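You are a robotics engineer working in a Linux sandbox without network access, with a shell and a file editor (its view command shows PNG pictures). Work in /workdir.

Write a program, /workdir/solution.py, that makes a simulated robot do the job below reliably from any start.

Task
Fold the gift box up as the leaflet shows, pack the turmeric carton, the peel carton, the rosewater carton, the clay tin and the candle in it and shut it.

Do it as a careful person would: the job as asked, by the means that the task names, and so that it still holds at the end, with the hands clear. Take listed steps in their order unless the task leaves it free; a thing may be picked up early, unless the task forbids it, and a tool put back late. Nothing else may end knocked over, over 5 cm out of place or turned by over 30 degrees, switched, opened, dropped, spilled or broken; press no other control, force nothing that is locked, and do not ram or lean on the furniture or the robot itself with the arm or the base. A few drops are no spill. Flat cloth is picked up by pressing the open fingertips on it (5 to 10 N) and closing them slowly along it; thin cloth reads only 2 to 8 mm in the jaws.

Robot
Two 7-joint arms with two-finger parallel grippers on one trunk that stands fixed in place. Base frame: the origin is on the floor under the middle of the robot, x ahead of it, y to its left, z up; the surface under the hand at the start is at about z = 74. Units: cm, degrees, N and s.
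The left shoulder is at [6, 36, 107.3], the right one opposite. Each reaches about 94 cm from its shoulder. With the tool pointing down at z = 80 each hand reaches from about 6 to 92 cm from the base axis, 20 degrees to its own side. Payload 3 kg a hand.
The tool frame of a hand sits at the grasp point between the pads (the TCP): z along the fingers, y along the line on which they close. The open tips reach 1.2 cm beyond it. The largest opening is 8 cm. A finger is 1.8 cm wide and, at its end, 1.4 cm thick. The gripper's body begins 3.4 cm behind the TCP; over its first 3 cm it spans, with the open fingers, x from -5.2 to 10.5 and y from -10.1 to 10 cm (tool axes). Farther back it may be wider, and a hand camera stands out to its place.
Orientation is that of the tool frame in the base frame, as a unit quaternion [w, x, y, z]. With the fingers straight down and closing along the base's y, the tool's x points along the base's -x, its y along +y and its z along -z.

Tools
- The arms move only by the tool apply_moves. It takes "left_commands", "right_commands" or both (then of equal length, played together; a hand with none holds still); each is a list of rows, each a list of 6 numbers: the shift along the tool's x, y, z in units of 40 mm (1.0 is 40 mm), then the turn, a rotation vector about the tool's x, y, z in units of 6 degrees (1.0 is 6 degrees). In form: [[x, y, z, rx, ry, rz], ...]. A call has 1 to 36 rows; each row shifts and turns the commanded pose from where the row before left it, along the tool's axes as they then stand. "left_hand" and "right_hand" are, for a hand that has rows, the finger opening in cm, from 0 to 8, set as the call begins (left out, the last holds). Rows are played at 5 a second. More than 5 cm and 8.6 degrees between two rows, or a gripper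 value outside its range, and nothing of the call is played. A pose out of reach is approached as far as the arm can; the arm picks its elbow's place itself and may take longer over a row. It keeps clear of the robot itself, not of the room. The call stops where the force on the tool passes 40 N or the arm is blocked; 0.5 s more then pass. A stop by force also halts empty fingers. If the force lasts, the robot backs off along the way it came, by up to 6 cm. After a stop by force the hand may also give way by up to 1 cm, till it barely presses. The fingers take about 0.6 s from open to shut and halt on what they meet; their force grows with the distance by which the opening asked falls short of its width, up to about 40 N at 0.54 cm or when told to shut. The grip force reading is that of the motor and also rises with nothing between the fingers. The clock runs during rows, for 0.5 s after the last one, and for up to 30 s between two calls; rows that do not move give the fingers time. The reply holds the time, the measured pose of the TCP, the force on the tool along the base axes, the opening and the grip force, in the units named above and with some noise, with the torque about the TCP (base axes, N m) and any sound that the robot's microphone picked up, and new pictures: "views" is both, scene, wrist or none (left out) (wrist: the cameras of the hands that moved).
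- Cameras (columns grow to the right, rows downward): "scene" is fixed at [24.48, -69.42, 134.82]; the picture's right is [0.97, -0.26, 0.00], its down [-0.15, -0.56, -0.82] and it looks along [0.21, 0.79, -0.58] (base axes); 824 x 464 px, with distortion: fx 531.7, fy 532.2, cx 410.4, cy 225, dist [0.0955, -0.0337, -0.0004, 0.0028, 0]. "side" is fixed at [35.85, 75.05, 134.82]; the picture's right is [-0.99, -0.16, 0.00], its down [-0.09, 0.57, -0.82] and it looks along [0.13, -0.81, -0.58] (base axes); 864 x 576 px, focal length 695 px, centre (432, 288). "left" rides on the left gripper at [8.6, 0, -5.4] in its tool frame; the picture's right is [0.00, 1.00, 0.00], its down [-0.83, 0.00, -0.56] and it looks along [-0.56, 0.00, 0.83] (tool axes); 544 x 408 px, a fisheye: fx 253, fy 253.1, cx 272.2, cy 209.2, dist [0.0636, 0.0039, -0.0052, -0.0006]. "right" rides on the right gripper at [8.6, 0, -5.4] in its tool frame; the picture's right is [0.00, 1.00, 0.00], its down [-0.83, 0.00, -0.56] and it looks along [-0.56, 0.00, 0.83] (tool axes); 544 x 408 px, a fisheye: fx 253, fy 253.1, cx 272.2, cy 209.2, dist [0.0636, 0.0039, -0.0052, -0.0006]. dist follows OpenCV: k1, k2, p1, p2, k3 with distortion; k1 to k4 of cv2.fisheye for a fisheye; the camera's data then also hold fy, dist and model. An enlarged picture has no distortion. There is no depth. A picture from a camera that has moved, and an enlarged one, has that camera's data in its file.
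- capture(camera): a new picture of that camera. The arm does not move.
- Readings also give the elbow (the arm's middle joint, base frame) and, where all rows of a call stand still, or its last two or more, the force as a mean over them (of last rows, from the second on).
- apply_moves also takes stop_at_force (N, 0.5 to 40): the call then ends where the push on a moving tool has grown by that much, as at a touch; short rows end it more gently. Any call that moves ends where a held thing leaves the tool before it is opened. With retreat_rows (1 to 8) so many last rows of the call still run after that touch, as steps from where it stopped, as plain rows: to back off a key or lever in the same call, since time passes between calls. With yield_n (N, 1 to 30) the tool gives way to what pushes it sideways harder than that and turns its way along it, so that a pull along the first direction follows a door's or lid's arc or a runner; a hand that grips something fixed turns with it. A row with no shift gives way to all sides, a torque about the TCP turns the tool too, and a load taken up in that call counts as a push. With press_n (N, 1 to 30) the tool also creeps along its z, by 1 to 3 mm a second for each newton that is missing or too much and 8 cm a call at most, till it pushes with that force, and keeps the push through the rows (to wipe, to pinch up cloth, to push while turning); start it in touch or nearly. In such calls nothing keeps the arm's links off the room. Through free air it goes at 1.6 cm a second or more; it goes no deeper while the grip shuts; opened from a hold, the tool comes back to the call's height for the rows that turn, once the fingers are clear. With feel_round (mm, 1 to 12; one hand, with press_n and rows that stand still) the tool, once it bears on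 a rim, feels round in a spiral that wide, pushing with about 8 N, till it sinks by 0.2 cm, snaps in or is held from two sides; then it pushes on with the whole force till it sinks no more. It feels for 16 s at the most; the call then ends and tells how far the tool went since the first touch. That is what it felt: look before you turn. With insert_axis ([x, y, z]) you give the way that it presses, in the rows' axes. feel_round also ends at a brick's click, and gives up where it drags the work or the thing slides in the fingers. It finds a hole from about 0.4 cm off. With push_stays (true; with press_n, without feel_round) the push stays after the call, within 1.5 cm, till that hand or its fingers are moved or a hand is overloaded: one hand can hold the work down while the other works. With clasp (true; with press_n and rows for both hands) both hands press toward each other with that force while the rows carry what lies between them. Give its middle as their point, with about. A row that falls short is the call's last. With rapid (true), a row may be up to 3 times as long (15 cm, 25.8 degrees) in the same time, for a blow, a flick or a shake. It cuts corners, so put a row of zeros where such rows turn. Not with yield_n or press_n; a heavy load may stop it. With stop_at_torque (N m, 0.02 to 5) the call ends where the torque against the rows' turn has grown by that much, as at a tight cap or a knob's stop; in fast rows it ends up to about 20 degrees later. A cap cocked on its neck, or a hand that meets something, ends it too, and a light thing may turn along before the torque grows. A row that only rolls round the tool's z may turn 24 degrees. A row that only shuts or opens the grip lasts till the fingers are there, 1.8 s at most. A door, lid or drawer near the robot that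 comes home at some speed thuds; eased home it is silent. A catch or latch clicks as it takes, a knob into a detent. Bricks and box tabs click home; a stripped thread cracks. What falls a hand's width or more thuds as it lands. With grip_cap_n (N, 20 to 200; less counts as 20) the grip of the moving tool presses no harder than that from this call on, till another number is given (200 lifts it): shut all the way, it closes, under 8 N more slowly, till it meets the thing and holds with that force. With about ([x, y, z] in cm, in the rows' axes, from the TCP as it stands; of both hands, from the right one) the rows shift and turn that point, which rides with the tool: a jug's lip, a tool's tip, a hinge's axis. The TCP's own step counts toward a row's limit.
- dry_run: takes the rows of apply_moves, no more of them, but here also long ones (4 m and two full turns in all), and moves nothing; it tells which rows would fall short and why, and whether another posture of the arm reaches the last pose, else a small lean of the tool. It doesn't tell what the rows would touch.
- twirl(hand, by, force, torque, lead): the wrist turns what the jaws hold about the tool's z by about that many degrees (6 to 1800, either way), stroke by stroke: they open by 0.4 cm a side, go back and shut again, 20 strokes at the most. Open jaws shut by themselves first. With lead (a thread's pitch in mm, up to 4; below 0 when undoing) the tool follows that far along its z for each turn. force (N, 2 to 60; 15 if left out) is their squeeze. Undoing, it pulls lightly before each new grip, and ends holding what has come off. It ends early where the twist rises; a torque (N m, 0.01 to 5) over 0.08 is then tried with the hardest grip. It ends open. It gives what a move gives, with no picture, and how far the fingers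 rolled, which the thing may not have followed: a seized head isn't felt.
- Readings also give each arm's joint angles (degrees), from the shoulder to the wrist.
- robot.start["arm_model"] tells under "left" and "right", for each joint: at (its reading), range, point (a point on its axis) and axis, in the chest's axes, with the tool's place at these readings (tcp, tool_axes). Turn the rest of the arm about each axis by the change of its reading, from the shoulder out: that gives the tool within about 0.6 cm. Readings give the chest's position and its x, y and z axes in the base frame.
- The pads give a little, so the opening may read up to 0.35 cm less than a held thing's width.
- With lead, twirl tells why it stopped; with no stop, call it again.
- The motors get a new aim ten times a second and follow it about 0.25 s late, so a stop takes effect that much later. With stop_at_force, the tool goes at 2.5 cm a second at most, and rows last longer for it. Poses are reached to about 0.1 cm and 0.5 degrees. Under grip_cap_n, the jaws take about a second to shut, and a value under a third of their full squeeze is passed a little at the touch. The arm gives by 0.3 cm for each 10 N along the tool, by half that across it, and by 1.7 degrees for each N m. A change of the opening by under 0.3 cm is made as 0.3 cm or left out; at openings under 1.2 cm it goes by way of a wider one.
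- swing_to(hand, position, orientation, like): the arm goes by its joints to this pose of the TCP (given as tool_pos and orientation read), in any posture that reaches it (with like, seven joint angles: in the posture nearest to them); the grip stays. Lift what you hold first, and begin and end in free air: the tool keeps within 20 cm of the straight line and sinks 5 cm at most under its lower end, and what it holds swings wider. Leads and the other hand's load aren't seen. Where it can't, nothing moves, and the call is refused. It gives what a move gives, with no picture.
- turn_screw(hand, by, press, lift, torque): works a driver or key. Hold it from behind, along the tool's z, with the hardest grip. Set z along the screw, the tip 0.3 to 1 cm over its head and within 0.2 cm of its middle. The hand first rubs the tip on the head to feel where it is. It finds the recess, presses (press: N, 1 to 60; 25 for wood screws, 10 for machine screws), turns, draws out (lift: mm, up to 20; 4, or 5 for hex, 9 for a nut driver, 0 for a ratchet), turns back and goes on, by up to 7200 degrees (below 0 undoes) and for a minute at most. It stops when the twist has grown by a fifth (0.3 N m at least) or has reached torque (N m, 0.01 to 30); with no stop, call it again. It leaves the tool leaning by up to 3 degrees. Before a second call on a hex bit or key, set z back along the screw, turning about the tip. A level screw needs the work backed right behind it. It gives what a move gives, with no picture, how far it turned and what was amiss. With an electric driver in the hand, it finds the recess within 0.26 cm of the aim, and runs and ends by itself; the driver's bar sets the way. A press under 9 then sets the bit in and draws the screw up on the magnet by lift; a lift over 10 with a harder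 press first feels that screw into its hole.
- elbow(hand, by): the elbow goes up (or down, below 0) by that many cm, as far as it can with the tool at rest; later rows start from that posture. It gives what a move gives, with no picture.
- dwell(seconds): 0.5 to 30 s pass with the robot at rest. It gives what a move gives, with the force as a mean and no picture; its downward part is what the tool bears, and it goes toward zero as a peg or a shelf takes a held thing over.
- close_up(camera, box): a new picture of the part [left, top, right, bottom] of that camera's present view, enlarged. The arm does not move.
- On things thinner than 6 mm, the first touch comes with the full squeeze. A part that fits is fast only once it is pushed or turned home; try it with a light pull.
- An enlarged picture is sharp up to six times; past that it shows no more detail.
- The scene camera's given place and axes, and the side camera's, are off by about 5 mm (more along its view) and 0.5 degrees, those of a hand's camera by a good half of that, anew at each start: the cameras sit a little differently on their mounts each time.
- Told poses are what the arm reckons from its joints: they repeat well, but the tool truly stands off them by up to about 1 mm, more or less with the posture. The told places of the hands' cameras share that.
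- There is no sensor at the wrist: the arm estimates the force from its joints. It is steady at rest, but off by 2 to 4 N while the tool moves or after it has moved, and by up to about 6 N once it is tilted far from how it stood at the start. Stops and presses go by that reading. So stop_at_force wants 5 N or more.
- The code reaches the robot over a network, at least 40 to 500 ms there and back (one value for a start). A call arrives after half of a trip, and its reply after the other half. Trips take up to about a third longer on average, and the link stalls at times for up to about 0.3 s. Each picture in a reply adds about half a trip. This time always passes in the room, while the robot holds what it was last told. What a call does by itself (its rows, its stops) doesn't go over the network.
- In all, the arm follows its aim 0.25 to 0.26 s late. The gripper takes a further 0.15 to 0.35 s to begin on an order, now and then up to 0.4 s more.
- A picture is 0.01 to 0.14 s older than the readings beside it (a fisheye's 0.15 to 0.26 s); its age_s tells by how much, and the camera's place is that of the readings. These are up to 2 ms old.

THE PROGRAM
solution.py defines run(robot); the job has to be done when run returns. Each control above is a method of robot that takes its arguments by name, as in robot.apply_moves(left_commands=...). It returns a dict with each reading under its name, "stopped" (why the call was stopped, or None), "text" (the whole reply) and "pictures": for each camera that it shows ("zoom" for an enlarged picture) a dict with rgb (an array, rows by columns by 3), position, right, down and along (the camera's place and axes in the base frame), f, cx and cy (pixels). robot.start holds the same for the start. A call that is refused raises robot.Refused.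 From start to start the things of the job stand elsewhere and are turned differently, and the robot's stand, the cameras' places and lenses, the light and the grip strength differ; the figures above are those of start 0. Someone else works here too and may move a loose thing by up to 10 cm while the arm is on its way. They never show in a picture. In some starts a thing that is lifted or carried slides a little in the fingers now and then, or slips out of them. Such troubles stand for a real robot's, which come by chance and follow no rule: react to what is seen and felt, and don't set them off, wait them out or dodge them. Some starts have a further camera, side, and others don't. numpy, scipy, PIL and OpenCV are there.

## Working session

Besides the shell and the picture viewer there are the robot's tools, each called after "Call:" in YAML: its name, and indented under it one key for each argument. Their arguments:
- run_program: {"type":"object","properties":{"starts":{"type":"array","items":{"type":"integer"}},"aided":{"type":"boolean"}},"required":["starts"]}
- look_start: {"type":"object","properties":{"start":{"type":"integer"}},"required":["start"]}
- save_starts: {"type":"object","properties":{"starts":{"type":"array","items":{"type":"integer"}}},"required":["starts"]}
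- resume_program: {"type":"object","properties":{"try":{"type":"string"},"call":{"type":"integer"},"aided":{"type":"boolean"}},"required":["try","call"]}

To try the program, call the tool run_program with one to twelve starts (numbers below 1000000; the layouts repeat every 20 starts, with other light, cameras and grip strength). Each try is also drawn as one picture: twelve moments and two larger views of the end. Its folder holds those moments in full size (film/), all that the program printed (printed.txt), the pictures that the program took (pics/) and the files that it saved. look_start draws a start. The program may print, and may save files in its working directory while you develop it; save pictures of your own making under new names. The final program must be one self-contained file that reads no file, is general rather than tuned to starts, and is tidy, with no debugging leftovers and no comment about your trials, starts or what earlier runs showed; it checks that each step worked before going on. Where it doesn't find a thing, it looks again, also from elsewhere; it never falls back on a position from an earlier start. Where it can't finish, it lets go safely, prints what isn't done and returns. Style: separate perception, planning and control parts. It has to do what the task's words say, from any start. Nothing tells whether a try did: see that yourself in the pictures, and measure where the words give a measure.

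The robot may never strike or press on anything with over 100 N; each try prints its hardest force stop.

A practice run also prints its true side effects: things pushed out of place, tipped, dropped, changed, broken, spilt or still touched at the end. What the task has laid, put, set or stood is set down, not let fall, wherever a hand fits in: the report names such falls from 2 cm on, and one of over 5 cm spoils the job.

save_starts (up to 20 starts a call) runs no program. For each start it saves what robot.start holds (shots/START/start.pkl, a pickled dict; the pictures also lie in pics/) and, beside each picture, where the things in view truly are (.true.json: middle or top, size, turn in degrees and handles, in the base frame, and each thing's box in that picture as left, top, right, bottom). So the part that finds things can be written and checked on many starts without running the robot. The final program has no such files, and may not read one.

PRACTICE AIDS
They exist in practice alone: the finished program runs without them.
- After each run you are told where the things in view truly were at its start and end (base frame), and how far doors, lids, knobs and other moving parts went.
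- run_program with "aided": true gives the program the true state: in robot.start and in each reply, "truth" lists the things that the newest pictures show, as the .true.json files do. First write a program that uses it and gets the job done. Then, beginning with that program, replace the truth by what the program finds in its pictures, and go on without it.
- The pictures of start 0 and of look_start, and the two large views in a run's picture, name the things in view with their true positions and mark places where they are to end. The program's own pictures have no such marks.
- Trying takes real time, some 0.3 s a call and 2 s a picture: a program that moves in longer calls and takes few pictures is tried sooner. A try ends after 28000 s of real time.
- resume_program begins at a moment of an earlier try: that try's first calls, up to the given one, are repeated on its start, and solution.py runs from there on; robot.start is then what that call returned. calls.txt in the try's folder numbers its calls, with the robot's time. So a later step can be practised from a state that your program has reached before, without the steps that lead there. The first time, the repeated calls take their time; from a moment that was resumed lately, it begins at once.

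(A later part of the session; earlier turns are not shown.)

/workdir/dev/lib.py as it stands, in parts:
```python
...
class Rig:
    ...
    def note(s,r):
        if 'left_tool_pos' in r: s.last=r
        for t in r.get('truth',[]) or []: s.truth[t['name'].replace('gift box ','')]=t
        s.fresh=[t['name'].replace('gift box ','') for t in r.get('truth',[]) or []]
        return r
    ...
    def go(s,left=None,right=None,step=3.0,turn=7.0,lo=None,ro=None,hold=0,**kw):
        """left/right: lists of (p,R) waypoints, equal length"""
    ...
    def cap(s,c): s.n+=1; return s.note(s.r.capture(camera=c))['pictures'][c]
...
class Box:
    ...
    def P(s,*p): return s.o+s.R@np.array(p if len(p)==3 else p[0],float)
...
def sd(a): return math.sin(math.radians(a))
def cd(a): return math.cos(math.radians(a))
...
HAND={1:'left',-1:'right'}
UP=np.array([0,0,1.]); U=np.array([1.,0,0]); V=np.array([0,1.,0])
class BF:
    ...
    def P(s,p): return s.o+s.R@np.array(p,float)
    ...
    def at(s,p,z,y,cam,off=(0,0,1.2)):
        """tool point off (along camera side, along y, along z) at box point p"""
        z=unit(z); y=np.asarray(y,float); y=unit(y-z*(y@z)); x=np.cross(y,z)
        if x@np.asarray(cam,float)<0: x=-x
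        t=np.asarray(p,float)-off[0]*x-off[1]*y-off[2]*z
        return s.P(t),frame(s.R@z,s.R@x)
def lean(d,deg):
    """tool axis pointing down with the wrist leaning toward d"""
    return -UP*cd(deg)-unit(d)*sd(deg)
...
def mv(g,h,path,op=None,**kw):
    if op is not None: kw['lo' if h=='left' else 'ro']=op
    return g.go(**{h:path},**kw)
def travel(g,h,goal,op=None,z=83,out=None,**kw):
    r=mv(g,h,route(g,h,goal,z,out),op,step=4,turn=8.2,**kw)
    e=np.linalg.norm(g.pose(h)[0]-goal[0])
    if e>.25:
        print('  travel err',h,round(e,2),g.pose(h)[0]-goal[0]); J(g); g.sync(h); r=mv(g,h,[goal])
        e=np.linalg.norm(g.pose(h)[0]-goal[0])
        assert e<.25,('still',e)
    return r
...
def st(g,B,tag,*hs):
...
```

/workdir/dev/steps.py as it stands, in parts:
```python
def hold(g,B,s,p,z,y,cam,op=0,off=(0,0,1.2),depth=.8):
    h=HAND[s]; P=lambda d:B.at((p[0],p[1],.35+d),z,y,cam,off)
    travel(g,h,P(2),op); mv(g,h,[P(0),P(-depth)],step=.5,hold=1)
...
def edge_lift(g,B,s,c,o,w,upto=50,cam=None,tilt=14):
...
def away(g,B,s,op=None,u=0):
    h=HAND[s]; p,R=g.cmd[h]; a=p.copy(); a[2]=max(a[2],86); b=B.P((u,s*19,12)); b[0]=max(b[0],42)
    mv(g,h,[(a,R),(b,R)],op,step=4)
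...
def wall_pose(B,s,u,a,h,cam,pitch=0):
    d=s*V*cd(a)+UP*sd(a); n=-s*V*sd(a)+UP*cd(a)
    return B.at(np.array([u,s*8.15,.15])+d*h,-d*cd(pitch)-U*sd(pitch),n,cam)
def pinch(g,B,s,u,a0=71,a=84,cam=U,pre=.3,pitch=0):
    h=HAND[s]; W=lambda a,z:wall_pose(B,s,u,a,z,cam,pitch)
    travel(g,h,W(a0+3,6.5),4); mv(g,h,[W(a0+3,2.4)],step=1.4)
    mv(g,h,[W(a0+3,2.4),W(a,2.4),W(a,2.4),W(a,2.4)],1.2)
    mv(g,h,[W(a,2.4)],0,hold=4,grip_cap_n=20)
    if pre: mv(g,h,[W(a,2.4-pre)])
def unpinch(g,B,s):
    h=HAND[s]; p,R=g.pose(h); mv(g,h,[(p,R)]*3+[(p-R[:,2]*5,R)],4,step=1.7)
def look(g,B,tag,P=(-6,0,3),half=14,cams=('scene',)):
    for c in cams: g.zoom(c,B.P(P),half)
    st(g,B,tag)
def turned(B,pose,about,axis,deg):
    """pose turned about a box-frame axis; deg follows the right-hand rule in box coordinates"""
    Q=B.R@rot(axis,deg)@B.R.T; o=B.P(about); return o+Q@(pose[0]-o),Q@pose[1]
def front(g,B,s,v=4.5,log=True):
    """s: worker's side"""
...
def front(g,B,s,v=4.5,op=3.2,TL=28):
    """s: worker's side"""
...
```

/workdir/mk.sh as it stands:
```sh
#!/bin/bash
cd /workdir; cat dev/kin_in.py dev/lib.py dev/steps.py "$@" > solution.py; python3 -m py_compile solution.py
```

Call:
resume_program:
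  try: "030_start3"
  call: 43
  aided: true

```text
start 3: the program ran to its end; ended at 276 s after 43 calls; force stops 0; side effects: none; picture: runs/031_start3/film.png
truly, at the start (base frame, cm): gift box middle [45.1, -0.8, 74.1], turned -96.0 degrees; turmeric carton middle [51.7, 15.2, 74.9], turned -16.0 degrees; gift box inside top [45.3, -0.8, 74.3], turned -96.0 degrees; peel carton middle [40.9, 24.1, 74.9], turned 159.0 degrees; rosewater carton middle [50.3, 22.2, 74.9], turned 11.0 degrees; clay tin middle [43.6, -24.2, 74.8], turned 99.0 degrees; candle middle [56.2, -21.9, 74.8], turned -135.0 degrees; gift box left side middle [46.2, 9.8, 74.1], turned to -0.0 degrees (shut 90.0, open 0.0); gift box left front ear middle [36.3, 10.7, 74.1], turned to -0.0 degrees (shut 90.0, open 0.0); gift box left back ear middle [55.9, 8.8, 74.1], turned to 0.0 degrees (shut 90.0, open 0.0); gift box right back ear middle [53.8, -12.2, 74.1], turned to 0.0 degrees (shut 90.0, open 0.0); gift box right side middle [44.1, -11.3, 74.1], turned to -0.0 degrees (shut 90.0, open 0.0); gift box right lid wing middle [63.5, -12.2, 74.1], turned to 0.0 degrees (shut 90.0, open 0.0); gift box right front ear middle [34.2, -10.3, 74.1], turned to -0.0 degrees (shut 90.0, open 0.0); gift box left lid wing middle [65.4, 6.8, 74.1], turned to 0.0 degrees (shut 90.0, open 0.0); gift box front wall middle [35.4, 0.2, 74.1], turned to -0.0 degrees (shut 90.0, open 0.0)
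truly, at the end (base frame, cm): gift box middle [45.3, -0.7, 74.2], turned -96.0 degrees; turmeric carton middle [51.7, 15.2, 74.9], turned -16.0 degrees; peel carton middle [40.9, 24.1, 74.9], turned 159.0 degrees; rosewater carton middle [50.3, 22.2, 74.9], turned 11.0 degrees; clay tin middle [43.6, -24.2, 74.8], turned 99.0 degrees; candle middle [56.2, -21.9, 74.8], turned -135.0 degrees; gift box left side middle [46.2, 7.8, 76.5], turned to 79.9 degrees (shut 90.0, open 0.0); gift box right side middle [44.4, -9.3, 76.5], turned to 78.6 degrees (shut 90.0, open 0.0); gift box left back ear middle [53.1, 4.4, 77.0], turned to 86.6 degrees (shut 90.0, open 0.0); gift box right back ear middle [51.8, -7.4, 77.0], turned to 88.4 degrees (shut 90.0, open 0.0); gift box right front ear middle [37.4, -5.8, 77.1], turned to 84.0 degrees (shut 90.0, open 0.0); gift box left front ear middle [38.6, 5.7, 77.0], turned to 84.8 degrees (shut 90.0, open 0.0); gift box back wall middle [55.1, -1.7, 74.2], turned to -0.0 degrees (shut 90.0, open 0.0); gift box front wall middle [35.5, 0.2, 74.2], turned to 0.4 degrees (shut 90.0, open 0.0); gift box left lid wing middle [65.6, 6.8, 74.2], turned to 0.0 degrees (shut 90.0, open 0.0); gift box right lid wing middle [63.7, -12.2, 74.2], turned to -0.0 degrees (shut 90.0, open 0.0)
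truly, parts that move: gift box left side turns from 90 (shut) to 0 (open) degrees: -0 at the start, -0 to 156.6 on the way, 79.9 at the end; gift box left front ear turns from 90 (shut) to 0 (open) degrees: -0 at the start, -55.4 to 148.5 on the way, 84.8 at the end; gift box left back ear turns from 90 (shut) to 0 (open) degrees: 0 at the start, -65.1 to 146.7 on the way, 86.6 at the end; gift box right back ear turns from 90 (shut) to 0 (open) degrees: 0 at the start, -54.9 to 148.6 on the way, 88.4 at the end; gift box right side turns from 90 (shut) to 0 (open) degrees: -0 at the start, -0 to 153.5 on the way, 78.6 at the end; gift box right lid wing turns from 90 (shut) to 0 (open) degrees: 0 at the start, 0 to 0 on the way, -0 at the end; gift box right front ear turns from 90 (shut) to 0 (open) degrees: -0 at the start, -55 to 147.6 on the way, 84 at the end; gift box left lid wing turns from 90 (shut) to 0 (open) degrees: 0 at the start, 0 to 0 on the way, 0 at the end
[3 136s] hold: L t(0.04 4.16 0.42) e(0.03 -0.04 0.77)0 F(-6.7 0.7 21.2) o0.0 | lbe=-36 lfe=-30 ls=94 rbe=-1 rfe=-1 rs=71 | box(0.0 -0.0 0.1) y0 t0 
[5 153s] dwell: R t(-2.72 -5.76 1.85) e(-0.11 -0.08 0.27)1 F(-0.5 -3.9 7.0) o0.0 | lbe=-36 lfe=-30 ls=94 rbe=-55 rfe=-55 rs=154 | box(0.0 -0.0 0.1) y0 t0 
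[7 157s] off: R t(-0.11 -18.86 10.82) e(-0.10 -0.07 0.00)1 F(1.9 -0.4 0.9) o0.0 | lbe=-36 lfe=-30 ls=94 rbe=-30 rfe=-30 rs=91 | box(0.0 -0.0 0.1) y0 t0 
[10 164s] hold: L t(20.09 9.53 0.45) e(0.08 0.02 0.70)0 F(-5.0 0.7 13.8) o0.0 | lbe=-36 ls=94 rbe=-30 rfe=-30 rs=91 | box(0.0 -0.0 0.2) y0 t0 
[13 176s] ear: R t(3.29 -6.54 2.95) e(-0.14 0.05 0.06)1 F(1.8 1.1 3.4) o0.59 | bw=1 lbe=-36 ls=94 rbe=148 rfe=-30 rs=76 | box(0.0 -0.0 0.2) y0 t1 
[15 191s] up: R t(7.21 -4.58 7.38) e(-0.13 -0.03 -0.04)1 F(1.9 -0.0 0.0) o3.0 | lbe=-36 ls=94 rbe=88 rfe=-30 rs=79 | box(0.0 -0.0 0.2) y0 t0 
  travel err right 0.26 [-0.19  0.06  0.17]
    J [-1.7, 52.1, 27.9, 98.3, -22.3, 33.0, -61.1] [-37.9, 31.2, 69.2, 153.7, -65.9, 29.6, -93.4]
[19 204s] ear: R t(-3.10 -6.34 2.90) e(-0.01 0.06 -0.02)0 F(-0.9 1.1 1.2) o0.63 | lbe=-36 rbe=88 rfe=148 rs=77 | box(0.0 -0.0 0.2) y0 t0 
[21 212s] up: R t(-7.37 -4.08 7.39) e(0.01 0.08 -0.05)0 F(1.0 -1.4 0.9) o3.02 | lbe=-36 rfe=84 rs=79 | box(0.0 -0.0 0.2) y0 t0 
[25 222s] hold: R t(20.11 -9.65 0.47) e(0.11 -0.14 0.72)0 F(-3.1 -2.6 18.9) o0.0 | lbe=-36 lfe=-30 ls=94 rbe=88 rs=79 | box(0.1 0.1 0.2) y0 t0 
[28 235s] ear: L t(3.54 6.56 2.90) e(0.10 -0.03 0.01)0 F(1.8 -2.1 1.8) o0.59 | bw=1 lbe=147 lfe=-30 ls=76 rbe=88 rs=79 | box(0.0 -0.0 0.3) y0 t1 
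[30 250s] up: L t(7.37 4.58 7.41) e(0.02 0.02 -0.01)0 F(-0.8 1.1 0.6) o2.98 | lbe=87 ls=80 rbe=88 rfe=84 rs=79 | box(0.0 -0.0 0.2) y0 t0 
[33 263s] ear: L t(-3.11 6.32 2.89) e(-0.03 -0.09 -0.03)0 F(-0.8 -0.5 0.0) o0.59 | lbe=87 lfe=148 ls=78 rbe=88 rfe=84 | box(-0.0 0.0 0.2) y0 t0 
[35 271s] up: L t(-7.35 4.11 7.34) e(0.03 -0.05 -0.10)0 F(-0.5 -0.5 -0.7) o3.0 | lfe=85 ls=80 rbe=88 rfe=84 | box(-0.0 0.0 0.2) y0 t0 
[38 276s] ears: | lbe=87 lfe=85 ls=80 rbe=88 rfe=84 rs=79 | box(-0.0 0.0 0.2) y0 t0 
{'name': 'gift box', 'centre': [45.3, -0.7, 74.2], 'size': [16.3, 14.8, 0.3], 'yaw': -96.0, 'tilt': 0, 'foot_top_z': [74.0, 74.3]}
```

```bash
cd /workdir; cat > dev/e26.py <<'E'
def run(robot):
    g=Rig(robot); B=BF((45.3,-0.72),-6)
    pinch(g,B,-1,0,a0=79,a=91,pre=0); unpinch(g,B,-1); st(g,B,'up'); away(g,B,-1)
    pinch(g,B,1,4.3,a0=79,a=89,pitch=20); st(g,B,'pinch','left')
    front(g,B,-1)
E
./mk.sh dev/e26.py; tail -1 runs/031_start3/calls.txt
```

```text
86 275.7 s capture
```

Call:
resume_program:
  try: "031_start3"
  call: 86
  aided: true

```text
start 3: the program ran to its end; ended at 334 s after 27 calls; force stops 2, the hardest at 53 N; side effects: none; picture: runs/032_start3/film.png
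truly, at the start (base frame, cm): gift box middle [45.1, -0.8, 74.1], turned -96.0 degrees; turmeric carton middle [51.7, 15.2, 74.9], turned -16.0 degrees; gift box inside top [45.3, -0.8, 74.3], turned -96.0 degrees; peel carton middle [40.9, 24.1, 74.9], turned 159.0 degrees; rosewater carton middle [50.3, 22.2, 74.9], turned 11.0 degrees; clay tin middle [43.6, -24.2, 74.8], turned 99.0 degrees; candle middle [56.2, -21.9, 74.8], turned -135.0 degrees; gift box left side middle [46.2, 9.8, 74.1], turned to -0.0 degrees (shut 90.0, open 0.0); gift box left front ear middle [36.3, 10.7, 74.1], turned to -0.0 degrees (shut 90.0, open 0.0); gift box left back ear middle [55.9, 8.8, 74.1], turned to 0.0 degrees (shut 90.0, open 0.0); gift box right back ear middle [53.8, -12.2, 74.1], turned to 0.0 degrees (shut 90.0, open 0.0); gift box right side middle [44.1, -11.3, 74.1], turned to -0.0 degrees (shut 90.0, open 0.0); gift box right lid wing middle [63.5, -12.2, 74.1], turned to 0.0 degrees (shut 90.0, open 0.0); gift box right front ear middle [34.2, -10.3, 74.1], turned to -0.0 degrees (shut 90.0, open 0.0); gift box left lid wing middle [65.4, 6.8, 74.1], turned to 0.0 degrees (shut 90.0, open 0.0); gift box front wall middle [35.4, 0.2, 74.1], turned to -0.0 degrees (shut 90.0, open 0.0)
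truly, at the end (base frame, cm): gift box middle [47.5, -1.0, 74.2], turned -89.0 degrees; turmeric carton middle [51.7, 15.2, 74.9], turned -16.0 degrees; gift box inside top [47.7, -1.0, 74.3], turned -89.0 degrees; peel carton middle [40.9, 24.1, 74.9], turned 159.0 degrees; rosewater carton middle [50.3, 22.2, 74.9], turned 11.0 degrees; clay tin middle [43.6, -24.2, 74.8], turned 99.0 degrees; candle middle [56.2, -21.9, 74.8], turned -135.0 degrees; gift box inner wall middle [37.6, -1.2, 80.9], turned to 1.4 degrees (shut 90.0, open 0.0); gift box left back ear middle [54.6, 4.7, 76.5], turned to 86.6 degrees (shut 90.0, open 0.0); gift box left side middle [47.3, 7.2, 76.6], turned to 90.2 degrees (shut 90.0, open 0.0); gift box wall top middle [37.2, -1.2, 78.3], turned to 47.7 degrees (shut 90.0, open 0.0); gift box right front ear middle [40.5, -6.3, 76.5], turned to 87.9 degrees (shut 90.0, open 0.0); gift box front wall middle [38.6, -1.2, 76.0], turned to 51.4 degrees (shut 90.0, open 0.0); gift box back wall middle [57.3, -0.7, 74.1], turned to -0.0 degrees (shut 90.0, open 0.0); gift box left front ear middle [40.2, 4.1, 76.5], turned to 87.4 degrees (shut 90.0, open 0.0); gift box right side middle [47.7, -9.1, 76.6], turned to 90.7 degrees (shut 90.0, open 0.0)
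truly, parts that move: gift box left side turns from 90 (shut) to 0 (open) degrees: -0 at the start, -0 to 93.6 on the way, 90.2 at the end; gift box left front ear turns from 90 (shut) to 0 (open) degrees: -0 at the start, -30.3 to 148.5 on the way, 87.4 at the end; gift box left back ear turns from 90 (shut) to 0 (open) degrees: 0 at the start, -36.5 to 146.7 on the way, 86.6 at the end; gift box right back ear turns from 90 (shut) to 0 (open) degrees: 0 at the start, -54.9 to 148.6 on the way, 88.3 at the end; gift box right side turns from 90 (shut) to 0 (open) degrees: -0 at the start, -0 to 153.5 on the way, 90.7 at the end; gift box right lid wing turns from 90 (shut) to 0 (open) degrees: 0 at the start, 0 to 0 on the way, 0 at the end; gift box right front ear turns from 90 (shut) to 0 (open) degrees: -0 at the start, -55 to 147.6 on the way, 87.9 at the end; gift box left lid wing turns from 90 (shut) to 0 (open) degrees: 0 at the start, 0 to 0 on the way, 0 at the end
t0 
[11 298s] pinch: L t(4.45 8.26 2.54) e(0.15 0.07 0.29)1 F(-2.3 1.5 5.7) o0.29 | lbe=87 lfe=85 ls=89 rbe=88 rfe=84 rs=91 | box(-0.0 0.1 0.2) y0 t0 
[16 313s] up: R t(-9.64 -4.46 8.35) e(0.07 0.05 0.05)0 F(-0.5 0.3 1.1) o0.0 L t(4.58 8.27 2.52) e(0.28 0.09 0.27)1 F(2.5 0.4 8.0) o0.29 | fw=77 iw=6 lbe=87 lfe=89 ls=89 rbe=88 rfe=88 rs=88 wt=8 | box(0.2 -0.1 0.2) y1 t0 
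[17 315s] off: R t(-18.04 -4.49 5.09) e(0.05 0.01 0.07)0 F(3.8 0.4 -0.1) o0.0 | fw=36 iw=1 lbe=87 lfe=85 ls=89 rbe=88 rfe=84 wt=2 | box(0.1 0.0 0.1) y0 t0 
[18 320s] up2: R t(-9.51 -4.56 4.84) e(-0.10 -0.06 0.08)0 F(-2.7 -2.9 2.3) o3.14 L t(4.61 8.30 2.52) e(0.31 0.11 0.27)1 F(4.2 0.4 6.6) o0.29 | fw=91 iw=2 lbe=87 lfe=90 ls=90 rbe=88 rfe=90 rs=86 wt=5 | box(0.4 -0.0 0.4) y2 t1 
[19 322s] over: R t(-6.33 -4.58 4.91) e(-0.14 -0.08 0.11)0 F(-3.5 -5.9 3.0) o3.15 L t(4.87 8.62 2.51) e(0.57 0.43 0.26)1 F(7.7 5.9 4.6) o0.45 | bw=1 fw=91 iw=9 lbe=87 lfe=110 ls=92 rbe=88 rfe=111 rs=86 wt=46 | box(1.6 -0.0 0.1) y8 t0 
[20 322s] z: | bw=1 fw=91 iw=9 lbe=87 lfe=109 ls=92 rfe=110 rs=86 wt=46 | box(1.6 -0.0 0.2) y8 t0 
[21 324s] in1: R t(-6.14 -4.46 4.78) e(-0.10 0.03 0.74)0 F(-6.9 -3.1 20.0) o3.16 L t(4.84 8.56 2.51) e(0.53 0.38 0.26)1 F(7.6 6.0 4.8) o0.45 | fw=91 iw=2 lbe=87 lfe=108 ls=92 rfe=109 rs=86 wt=80 | box(1.5 -0.0 0.1) y8 t0 
  GAP 0.8 row 8/9 call 22
  STOP stopped in row 4 (right hand): the force on the tool passed its limit at 40 N (t [ 2.3 -0.3 -0.2] [-0.7  0.3  5.1]
[22 326s] in: R t(-6.12 -4.40 5.05) e(0.00 0.00 0.00)0 F(-0.7 0.2 5.1) o3.19 L t(4.93 8.60 2.54) e(0.00 0.00 0.00)0 F(2.3 -0.1 -0.2) o0.41 | fw=91 iw=5 lbe=87 lfe=96 ls=90 rfe=96 rs=87 wt=73 | box(1.5 -0.0 0.2) y7 t0 ['stops so far: 1, the hardest at 40 N']
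[23 326s] z: | fw=91 iw=5 lbe=87 lfe=95 ls=90 rfe=96 rs=87 wt=73 | box(1.5 -0.0 0.1) y7 t0 ['stops so far: 1, the hardest at 40 N']
[24 328s] free: R t(-6.05 -4.42 5.05) e(0.08 -0.01 0.00)0 F(-0.9 1.6 5.9) o3.19 | fw=91 iw=5 lbe=87 lfe=94 ls=90 rfe=96 rs=87 wt=73 | box(1.5 -0.0 0.1) y7 t0 ['stops so far: 1, the hardest at 40 N']
  STOP stopped in row 5 (right hand): the force on the tool passed its limit at 53 N (t [-1.1  1.3 -0.3] [ 0.6 -1.7  5.4]
[25 330s] click: R t(-5.49 -4.39 5.12) e(0.00 0.00 0.00)0 F(0.8 -1.6 5.4) o1.23 | fw=83 iw=4 lbe=87 lfe=89 ls=90 rfe=89 rs=91 wt=88 | box(1.7 -0.0 0.1) y7 t0 ['stops so far: 2, the hardest at 53 N']
[27 333s] z: | fw=51 iw=1 lbe=87 lfe=87 ls=90 rfe=88 rs=91 wt=48 | box(2.2 -0.0 0.2) y7 t0 ['stops so far: 2, the hardest at 53 N']
```

```bash
cd /workdir; cat >> dev/steps.py <<'E'
def front(g,B,s,v=4.0,op=4.2,TL=15,rho=4.2):
    """s: worker's side"""
    h=HAND[s]; k=HAND[-s]; held=g.cmd[k]; tilt=lambda d:turned(B,held,(7.4,0,0),V,d)
    F=lambda x,z,op,tl=TL:B.at((-7.4+x,s*v,.15+z),lean(-U,tl),U,s*V,(0,op/2+1.35,1.2))
    O=lambda x,z,op,tl:B.at((-7.4+x,s*v,.15+z),lean(-U,tl),U,s*V,(0,-op/2,1.2))
    A=lambda t:F(rho*sd(t)-.15*cd(t),4.86+rho*cd(t)+.15*sd(t)+.35*np.clip((t-70)/20,0,1),op)
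    mv(g,k,[tilt(6)],turn=2)
    travel(g,h,F(-11.5,1.0,0),0)
    mv(g,h,[F(-10.2,1.0,0)],step=.5)
    g.go(**{h:[F(-9.8,1.4,0),F(-9.4,2,0)],k:[tilt(3),tilt(0)]},step=.3,turn=1.5)
    mv(g,h,[F(x,z,0) for x,z in((-8.4,3.9),(-6.6,6.1),(-3.7,8.1))],step=.7); st(g,B,'up',h)
    mv(g,h,[F(-3.7,8.1,op)]*3+[A(0)],op,step=.7); st(g,B,'0',h,k)
    for t in(20,40,65,90): mv(g,h,[A(t-10),A(t)],step=.4); st(g,B,str(t),h)
    mv(g,h,[F(4.2,4.6,op)],step=.3); st(g,B,'100',h,k)
    mv(g,h,[F(4.1,4.6,3)]*5,3,step=.3); st(g,B,'back',h); look(g,B,'z')
    unpinch(g,B,-s); away(g,B,-s); st(g,B,'free',h)
    mv(g,h,[O(-.15,3,3,8)],step=.3,turn=2); st(g,B,'in1',h)
    mv(g,h,[O(-.15,1.9,3,0)],step=.3,turn=2); st(g,B,'in',h); look(g,B,'z')
    mv(g,h,[O(-.15,1.9,.9,0)]*8,0,grip_cap_n=30,step=.5); st(g,B,'click',h)
    p,R=g.cmd[h]; mv(g,h,[(p,R)]*3+[(p+UP*6,R)],4,step=1.5); look(g,B,'z')
E
cat > dev/e27.py <<'E'
def run(robot):
    g=Rig(robot); B=BF((45.3,-0.72),-6)
    mv(g,'left',[wall_pose(B,1,4.3,89,2.4,U,20)]*4,0,grip_cap_n=200)
    mv(g,'left',[wall_pose(B,1,4.3,89,1.8,U,20)]); st(g,B,'pinch','left')
    front(g,B,-1)
E
./mk.sh dev/e27.py; sed -n 96,98p runs/032_start3/calls.txt
```

```text
96 297.6 s apply_moves
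97 298.5 s apply_moves
98 299.8 s apply_moves
```

Call:
resume_program:
  try: "032_start3"
  call: 96
  aided: true

```text
start 3: the program ran to its end; ended at 341 s after 26 calls; force stops 0; side effects: none; picture: runs/033_start3/film.png
truly, at the start (base frame, cm): gift box middle [45.1, -0.8, 74.1], turned -96.0 degrees; turmeric carton middle [51.7, 15.2, 74.9], turned -16.0 degrees; gift box inside top [45.3, -0.8, 74.3], turned -96.0 degrees; peel carton middle [40.9, 24.1, 74.9], turned 159.0 degrees; rosewater carton middle [50.3, 22.2, 74.9], turned 11.0 degrees; clay tin middle [43.6, -24.2, 74.8], turned 99.0 degrees; candle middle [56.2, -21.9, 74.8], turned -135.0 degrees; gift box left side middle [46.2, 9.8, 74.1], turned to -0.0 degrees (shut 90.0, open 0.0); gift box left front ear middle [36.3, 10.7, 74.1], turned to -0.0 degrees (shut 90.0, open 0.0); gift box left back ear middle [55.9, 8.8, 74.1], turned to 0.0 degrees (shut 90.0, open 0.0); gift box right back ear middle [53.8, -12.2, 74.1], turned to 0.0 degrees (shut 90.0, open 0.0); gift box right side middle [44.1, -11.3, 74.1], turned to -0.0 degrees (shut 90.0, open 0.0); gift box right lid wing middle [63.5, -12.2, 74.1], turned to 0.0 degrees (shut 90.0, open 0.0); gift box right front ear middle [34.2, -10.3, 74.1], turned to -0.0 degrees (shut 90.0, open 0.0); gift box left lid wing middle [65.4, 6.8, 74.1], turned to 0.0 degrees (shut 90.0, open 0.0); gift box front wall middle [35.4, 0.2, 74.1], turned to -0.0 degrees (shut 90.0, open 0.0)
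truly, at the end (base frame, cm): gift box middle [44.7, -0.9, 74.2], turned -96.0 degrees; turmeric carton middle [51.7, 15.2, 74.9], turned -16.0 degrees; gift box inside top [44.9, -1.0, 74.3], turned -96.0 degrees; peel carton middle [40.9, 24.1, 74.9], turned 159.0 degrees; rosewater carton middle [50.3, 22.2, 74.9], turned 11.0 degrees; clay tin middle [43.6, -24.2, 74.8], turned 99.0 degrees; candle middle [56.2, -21.9, 74.8], turned -135.0 degrees; gift box inner wall middle [36.5, -0.1, 80.0], turned to 34.2 degrees (shut 90.0, open 0.0); gift box right front ear middle [37.0, -5.4, 76.6], turned to 87.4 degrees (shut 90.0, open 0.0); gift box wall top middle [34.5, 0.1, 78.3], turned to 57.2 degrees (shut 90.0, open 0.0); gift box front wall middle [35.8, 0.0, 76.1], turned to 51.7 degrees (shut 90.0, open 0.0); gift box right side middle [43.9, -9.0, 76.6], turned to 90.0 degrees (shut 90.0, open 0.0); gift box left front ear middle [38.1, 5.0, 76.5], turned to 87.5 degrees (shut 90.0, open 0.0); gift box left side middle [45.5, 7.2, 76.6], turned to 90.2 degrees (shut 90.0, open 0.0); gift box right back ear middle [51.3, -7.1, 76.5], turned to 88.1 degrees (shut 90.0, open 0.0); gift box left back ear middle [52.5, 3.7, 76.5], turned to 86.6 degrees (shut 90.0, open 0.0)
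truly, parts that move: gift box left side turns from 90 (shut) to 0 (open) degrees: -0 at the start, -0 to 90.2 on the way, 90.2 at the end; gift box left front ear turns from 90 (shut) to 0 (open) degrees: -0 at the start, -0 to 90.7 on the way, 87.5 at the end; gift box left back ear turns from 90 (shut) to 0 (open) degrees: 0 at the start, 0 to 86.6 on the way, 86.6 at the end; gift box right back ear turns from 90 (shut) to 0 (open) degrees: 0 at the start, 0 to 88.4 on the way, 88.1 at the end; gift box right side turns from 90 (shut) to 0 (open) degrees: -0 at the start, -0 to 91 on the way, 90 at the end; gift box right lid wing turns from 90 (shut) to 0 (open) degrees: 0 at the start, 0 to 0 on the way, 0 at the end; gift box right front ear turns from 90 (shut) to 0 (open) degrees: -0 at the start, -0 to 90.1 on the way, 87.4 at the end; gift box left lid wing turns from 90 (shut) to 0 (open) degrees: 0 at the start, 0 to 0 on the way, 0 at the end
[2 300s] pinch: L t(4.37 8.14 2.53) e(0.06 -0.04 0.58)0 F(-3.3 1.7 11.3) o0.28 | lbe=87 lfe=85 ls=89 rbe=88 rs=91 | box(-0.2 -0.0 0.2) y0 t0 
[7 314s] up: R t(-12.45 -3.97 7.91) e(-0.05 0.02 0.01)0 F(-1.3 -0.2 1.0) o0.0 | fw=57 iw=8 lbe=87 lfe=87 ls=89 rbe=88 rfe=86 wt=10 | box(0.1 -0.1 0.2) y1 t0 
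[8 317s] 0: R t(-10.93 -3.98 8.30) e(-0.05 0.02 -0.02)0 F(-0.2 0.2 0.0) o4.14 L t(4.51 8.11 2.50) e(0.21 -0.06 0.55)0 F(0.2 0.6 11.5) o0.28 | fw=84 iw=5 lbe=87 lfe=89 ls=89 rfe=89 rs=88 wt=7 | box(0.1 -0.1 0.2) y1 t1 
[9 318s] 20: R t(-9.53 -4.04 8.14) e(-0.09 -0.04 0.03)0 F(-1.1 0.6 0.0) o4.13 | fw=90 iw=7 lbe=87 lfe=90 ls=89 rfe=90 rs=88 wt=10 | box(0.1 -0.2 0.2) y1 t0 
[10 320s] 40: R t(-8.32 -4.05 7.49) e(-0.18 -0.05 0.06)0 F(-2.1 -1.7 3.1) o4.12 | fw=91 iw=13 lbe=87 lfe=90 ls=89 rfe=90 rs=88 wt=24 | box(0.1 -0.2 0.2) y1 t0 
[11 322s] 65: R t(-7.05 -4.01 6.17) e(-0.06 -0.01 0.14)0 F(0.5 -4.1 2.7) o4.14 | fw=90 iw=13 lbe=87 lfe=90 ls=89 rfe=90 rs=88 wt=50 | box(0.1 -0.1 0.1) y1 t0 
[12 323s] 90: R t(-6.55 -4.02 4.75) e(-0.02 -0.02 0.13)0 F(0.1 -0.6 4.6) o4.14 | fw=90 iw=12 lbe=87 lfe=90 ls=89 rfe=90 rs=89 wt=77 | box(0.1 -0.1 0.1) y1 t0 
[13 325s] 100: R t(-6.55 -3.99 4.06) e(-0.03 0.01 0.20)0 F(1.5 0.1 3.2) o4.19 L t(4.53 8.09 2.50) e(0.22 -0.09 0.55)0 F(1.2 -0.2 11.4) o0.28 | fw=90 iw=12 lbe=87 lfe=90 ls=89 rfe=90 rs=89 wt=91 | box(0.1 -0.1 0.1) y1 t0 
[14 327s] back: R t(-6.05 -3.97 4.19) e(0.00 0.02 0.18)0 F(0.2 -1.8 8.5) o2.95 | fw=90 iw=10 lbe=87 lfe=91 ls=90 rfe=90 rs=90 wt=94 | box(0.1 -0.1 0.1) y0 t0 
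[16 327s] z: | fw=90 iw=10 lbe=87 lfe=91 ls=90 rfe=90 rs=90 wt=94 | box(0.1 -0.1 0.1) y0 t0 
[18 332s] free: R t(-6.07 -3.97 4.11) e(-0.02 0.02 0.10)1 F(1.6 -0.2 5.5) o2.93 | fw=90 iw=9 lbe=87 lfe=90 ls=90 rbe=88 rfe=90 rs=90 wt=96 | box(0.1 -0.2 0.1) y0 t0 
[19 333s] in1: R t(-6.03 -3.99 3.55) e(0.02 0.01 0.19)0 F(1.5 -0.1 8.5) o2.9 | fw=90 iw=24 lbe=87 lfe=90 ls=90 rbe=88 rfe=90 rs=90 wt=98 | box(0.1 -0.2 0.1) y0 t0 
[20 335s] in: R t(-6.09 -3.93 2.22) e(-0.04 0.07 0.17)0 F(2.1 -1.0 7.4) o2.93 | fw=90 iw=46 lbe=87 lfe=90 ls=90 rbe=88 rfe=90 rs=90 wt=98 | box(0.0 -0.2 0.1) y0 t0 
[22 335s] z: | fw=90 iw=46 lbe=87 lfe=90 ls=90 rbe=88 rfe=90 rs=90 wt=98 | box(0.0 -0.2 0.1) y0 t0 
[23 338s] click: R t(-7.08 -3.99 2.14) e(-0.00 0.01 0.09)1 F(1.3 -1.2 4.1) o1.95 | fw=89 iw=68 lbe=87 lfe=90 ls=90 rbe=88 rfe=90 rs=90 wt=92 | box(-0.5 -0.2 0.2) y0 t0 
[26 340s] z: | fw=52 iw=34 lbe=87 lfe=88 ls=90 rbe=88 rfe=87 rs=90 wt=57 | box(-0.6 -0.2 0.2) y0 t0
```

```bash
cd /workdir; cat > dev/e28.py <<'E'
def run(robot):
    g=Rig(robot); B=BF((45.3,-0.85),-6); s=-1; v=4; h='right'
    O=lambda x,z,op,tl:B.at((-7.4+x,s*v,.15+z),lean(-U,tl),U,s*V,(0,-op/2,1.2))
    mv(g,h,[O(-.15,1.9,2.3,0)]*4+[O(-.15,.8,2.3,0)],2.3,step=.4); st(g,B,'low',h)
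    for f in (20,30,200):
        mv(g,h,[O(-.15,.8,1.4,0)]*8,0,grip_cap_n=f,step=.5); st(g,B,'click',h); print(g.last['right_gripper_force'])
    look(g,B,'z',half=8)
    p,R=g.cmd[h]; mv(g,h,[(p,R)]*3+[(p+UP*6,R)],4,step=1.5); away(g,B,-1); look(g,B,'z')
E
./mk.sh dev/e28.py; sed -n 114,119p runs/033_start3/calls.txt
```

```text
114 331.8 s apply_moves
115 333.2 s apply_moves
116 334.9 s apply_moves
117 335.0 s capture
118 335.2 s close_up
119 338.0 s apply_moves
```

Call:
resume_program:
  try: "033_start3"
  call: 116
  aided: true

```text
start 3: the program ran to its end; ended at 349 s after 10 calls; force stops 0; side effects: none; picture: runs/034_start3/film.png
truly, at the start (base frame, cm): gift box middle [45.1, -0.8, 74.1], turned -96.0 degrees; turmeric carton middle [51.7, 15.2, 74.9], turned -16.0 degrees; gift box inside top [45.3, -0.8, 74.3], turned -96.0 degrees; peel carton middle [40.9, 24.1, 74.9], turned 159.0 degrees; rosewater carton middle [50.3, 22.2, 74.9], turned 11.0 degrees; clay tin middle [43.6, -24.2, 74.8], turned 99.0 degrees; candle middle [56.2, -21.9, 74.8], turned -135.0 degrees; gift box left side middle [46.2, 9.8, 74.1], turned to -0.0 degrees (shut 90.0, open 0.0); gift box left front ear middle [36.3, 10.7, 74.1], turned to -0.0 degrees (shut 90.0, open 0.0); gift box left back ear middle [55.9, 8.8, 74.1], turned to 0.0 degrees (shut 90.0, open 0.0); gift box right back ear middle [53.8, -12.2, 74.1], turned to 0.0 degrees (shut 90.0, open 0.0); gift box right side middle [44.1, -11.3, 74.1], turned to -0.0 degrees (shut 90.0, open 0.0); gift box right lid wing middle [63.5, -12.2, 74.1], turned to 0.0 degrees (shut 90.0, open 0.0); gift box right front ear middle [34.2, -10.3, 74.1], turned to -0.0 degrees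 (shut 90.0, open 0.0); gift box left lid wing middle [65.4, 6.8, 74.1], turned to 0.0 degrees (shut 90.0, open 0.0); gift box front wall middle [35.4, 0.2, 74.1], turned to -0.0 degrees (shut 90.0, open 0.0)
truly, at the end (base frame, cm): gift box middle [45.4, -1.2, 74.2], turned -96.0 degrees; turmeric carton middle [51.7, 15.2, 74.9], turned -16.0 degrees; gift box inside top [45.6, -1.2, 74.3], turned -96.0 degrees; peel carton middle [40.9, 24.1, 74.9], turned 159.0 degrees; rosewater carton middle [50.3, 22.2, 74.9], turned 11.0 degrees; clay tin middle [43.6, -24.2, 74.8], turned 99.0 degrees; candle middle [56.2, -21.9, 74.8], turned -135.0 degrees; gift box right side middle [44.6, -9.3, 76.6], turned to 90.0 degrees (shut 90.0, open 0.0); gift box left side middle [46.3, 6.9, 76.6], turned to 90.2 degrees (shut 90.0, open 0.0); gift box right back ear middle [52.0, -7.4, 76.5], turned to 88.1 degrees (shut 90.0, open 0.0); gift box right front ear middle [37.8, -5.6, 76.6], turned to 89.6 degrees (shut 90.0, open 0.0); gift box left back ear middle [53.2, 3.5, 76.5], turned to 86.5 degrees (shut 90.0, open 0.0); gift box left front ear middle [38.9, 4.8, 76.5], turned to 89.6 degrees (shut 90.0, open 0.0); gift box wall top middle [38.4, -0.4, 79.0], turned to 79.2 degrees (shut 90.0, open 0.0); gift box inner wall middle [38.8, -0.5, 76.7], turned to 99.8 degrees (shut 90.0, open 0.0); gift box front wall middle [38.1, -0.4, 76.6], turned to 89.5 degrees (shut 90.0, open 0.0)
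truly, parts that move: gift box left side turns from 90 (shut) to 0 (open) degrees: -0 at the start, -0 to 90.2 on the way, 90.2 at the end; gift box left front ear turns from 90 (shut) to 0 (open) degrees: -0 at the start, -0 to 90.7 on the way, 89.6 at the end; gift box left back ear turns from 90 (shut) to 0 (open) degrees: 0 at the start, 0 to 86.6 on the way, 86.5 at the end; gift box right back ear turns from 90 (shut) to 0 (open) degrees: 0 at the start, 0 to 88.4 on the way, 88.1 at the end; gift box right side turns from 90 (shut) to 0 (open) degrees: -0 at the start, -0 to 90.9 on the way, 90 at the end; gift box right lid wing turns from 90 (shut) to 0 (open) degrees: 0 at the start, 0 to 0 on the way, 0 at the end; gift box right front ear turns from 90 (shut) to 0 (open) degrees: -0 at the start, -0 to 90.1 on the way, 89.6 at the end; gift box left lid wing turns from 90 (shut) to 0 (open) degrees: 0 at the start, 0 to 0 on the way, 0 at the end
[1 337s] low: R t(-6.36 -3.96 1.44) e(0.04 0.03 0.49)0 F(-1.4 -2.4 19.5) o2.42 | fw=90 iw=59 lbe=87 lfe=90 ls=90 rbe=88 rfe=90 rs=90 wt=98 | box(0.0 -0.2 0.1) y0 t0 
[2 339s] click: R t(-6.60 -3.98 1.41) e(0.23 0.02 0.46)1 F(5.3 -1.6 17.4) o2.25 | fw=89 iw=64 lbe=87 lfe=90 ls=90 rbe=88 rfe=90 rs=90 wt=96 | box(-0.1 -0.3 0.1) y0 t0 
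18.6
[3 342s] click: R t(-6.61 -3.98 1.42) e(0.22 0.02 0.47)1 F(3.8 -1.3 17.3) o2.18 | fw=89 iw=68 lbe=87 lfe=90 ls=90 rbe=88 rfe=90 rs=90 wt=92 | box(-0.1 -0.3 0.1) y0 t0 
21.7
[4 344s] click: R t(-6.87 -4.00 1.28) e(-0.02 -0.01 0.33)0 F(-0.7 -2.3 15.1) o0.92 | fw=90 iw=105 lbe=86 lfe=90 ls=90 rbe=88 rfe=90 rs=90 wt=75 | box(0.2 -0.3 0.2) y0 t0 
41.2
[6 344s] z: | fw=90 iw=105 lbe=86 lfe=90 ls=90 rbe=88 rfe=90 rs=90 wt=75 | box(0.2 -0.3 0.2) y0 t0 
[10 349s] z: | fw=90 iw=100 lbe=86 lfe=90 ls=90 rbe=88 rfe=90 rs=90 wt=79 | box(0.1 -0.3 0.2) y0 t0
```

View /workdir/v/a.png

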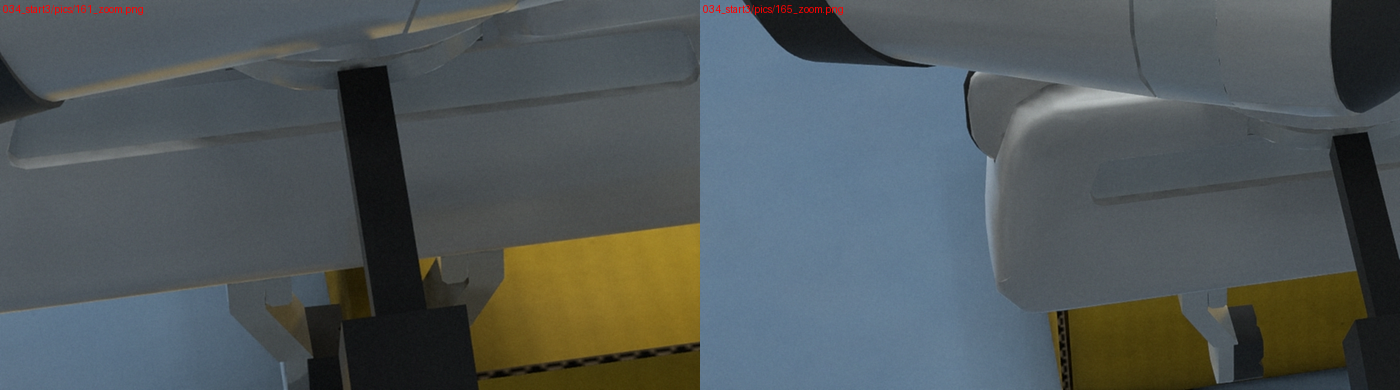

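```bash
cd /workdir; cat >> dev/steps.py <<'E'
def front_pose(B,s,v,z): return B.at((-7.1,s*v,z),-UP,U,s*V)
def grab_front(g,B,s,v=4.0,z=2):
    h=HAND[s]; travel(g,h,front_pose(B,s,v,6.5),4); mv(g,h,[front_pose(B,s,v,z)],step=1.5)
    mv(g,h,[front_pose(B,s,v,z)]*5,0,grip_cap_n=200)
def over_x(g,B,s,c,o,w,top,wait,tl=10):
    h=HAND[s]; c=np.array(c,float); r=w-1.15
    X=lambda x,z:B.at(c+o*x+UP*z,lean(o,tl),np.cross(o,UP),o,(-.9,0,1.2))
    A=lambda a:X(r*cd(a)+.15*sd(a),.15+r*sd(a)-.15*cd(a)+.3*np.clip((a-150)/30,0,1))
    p,R=g.cmd[h]; mv(g,h,[(p+B.R@o*1.8,R),(p+B.R@o*4,R)],step=.9); st(g,B,'off',h)
    travel(g,h,X(w+.7,.6),0,z=79)
    mv(g,h,[X(w*cd(a)+.15*sd(a)-.25,max(.6,w*sd(a)-.9)) for a in np.arange(20,75,7)]+[A(a) for a in np.linspace(80,top,15)],step=.6)
    if wait: g.note(g.r.dwell(seconds=wait))
    st(g,B,'over',h)
    mv(g,h,[A(a) for a in np.arange(top,80,-14)]+[X(2,5)],step=1.2); st(g,B,'off',h)
def over_y(g,B,s,c,o,w,top,wait,tl=15):
    h=HAND[s]; c=np.array(c,float); r=w-1.15
    X=lambda x,z,tl=tl:B.at(c+o*x+UP*z,lean(o,tl),-o,s*V,(0,1.35,1.2))
    A=lambda a:X(r*cd(a)+.15*sd(a),.15+r*sd(a)-.15*cd(a)+.3*np.clip((a-150)/30,0,1),np.interp(a,[100,170],[tl,0]))
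    p,R=g.cmd[h]; mv(g,h,[(p+B.R@o*1.8,R),(p+B.R@o*3,R)],step=.9); st(g,B,'off',h)
    travel(g,h,X(w+.7,.85),0,z=82)
    mv(g,h,[X(w*cd(a)+.15*sd(a)-.25,max(.85,w*sd(a)-.9)) for a in np.arange(20,75,7)]+[A(a) for a in np.linspace(80,top,15)],step=.6)
    if wait: g.note(g.r.dwell(seconds=wait))
    st(g,B,'over',h)
    mv(g,h,[A(a) for a in np.arange(top,80,-14)]+[X(2,5)],step=1.2); st(g,B,'off',h)
def wing(g,B,s,top=178,wait=5):
    hold(g,B,-s,(23,-s*4.0),lean(-s*V,15),U,-s*V,depth=.85); st(g,B,'hold',HAND[-s])
    edge_lift(g,B,s,(18.3,s*7.7,0),s*V,4.1,cam=-B.m*U)
    over_x(g,B,s,(19.5,s*7.7,0),s*V,4.1,top,wait)
E
cat > dev/e29.py <<'E'
def run(robot):
    g=Rig(robot); B=BF((45.4,-1.2),-6)
    grab_front(g,B,-1); st(g,B,'grab','right'); B=BF(B.P((-8,0,0)),-6)
    mv(g,'right',[front_pose(B,-1,4,2.1)],step=1.5); unpinch(g,B,-1); st(g,B,'slid','right')
    away(g,B,-1,u=15); away(g,B,1,u=15)
    wing(g,B,-1); away(g,B,-1,u=15); away(g,B,1,u=15)
    wing(g,B,1); away(g,B,-1,u=15); away(g,B,1,u=15); g.cap('scene'); st(g,B,'wings')
E
./mk.sh dev/e29.py
```

```text
(no output)
```

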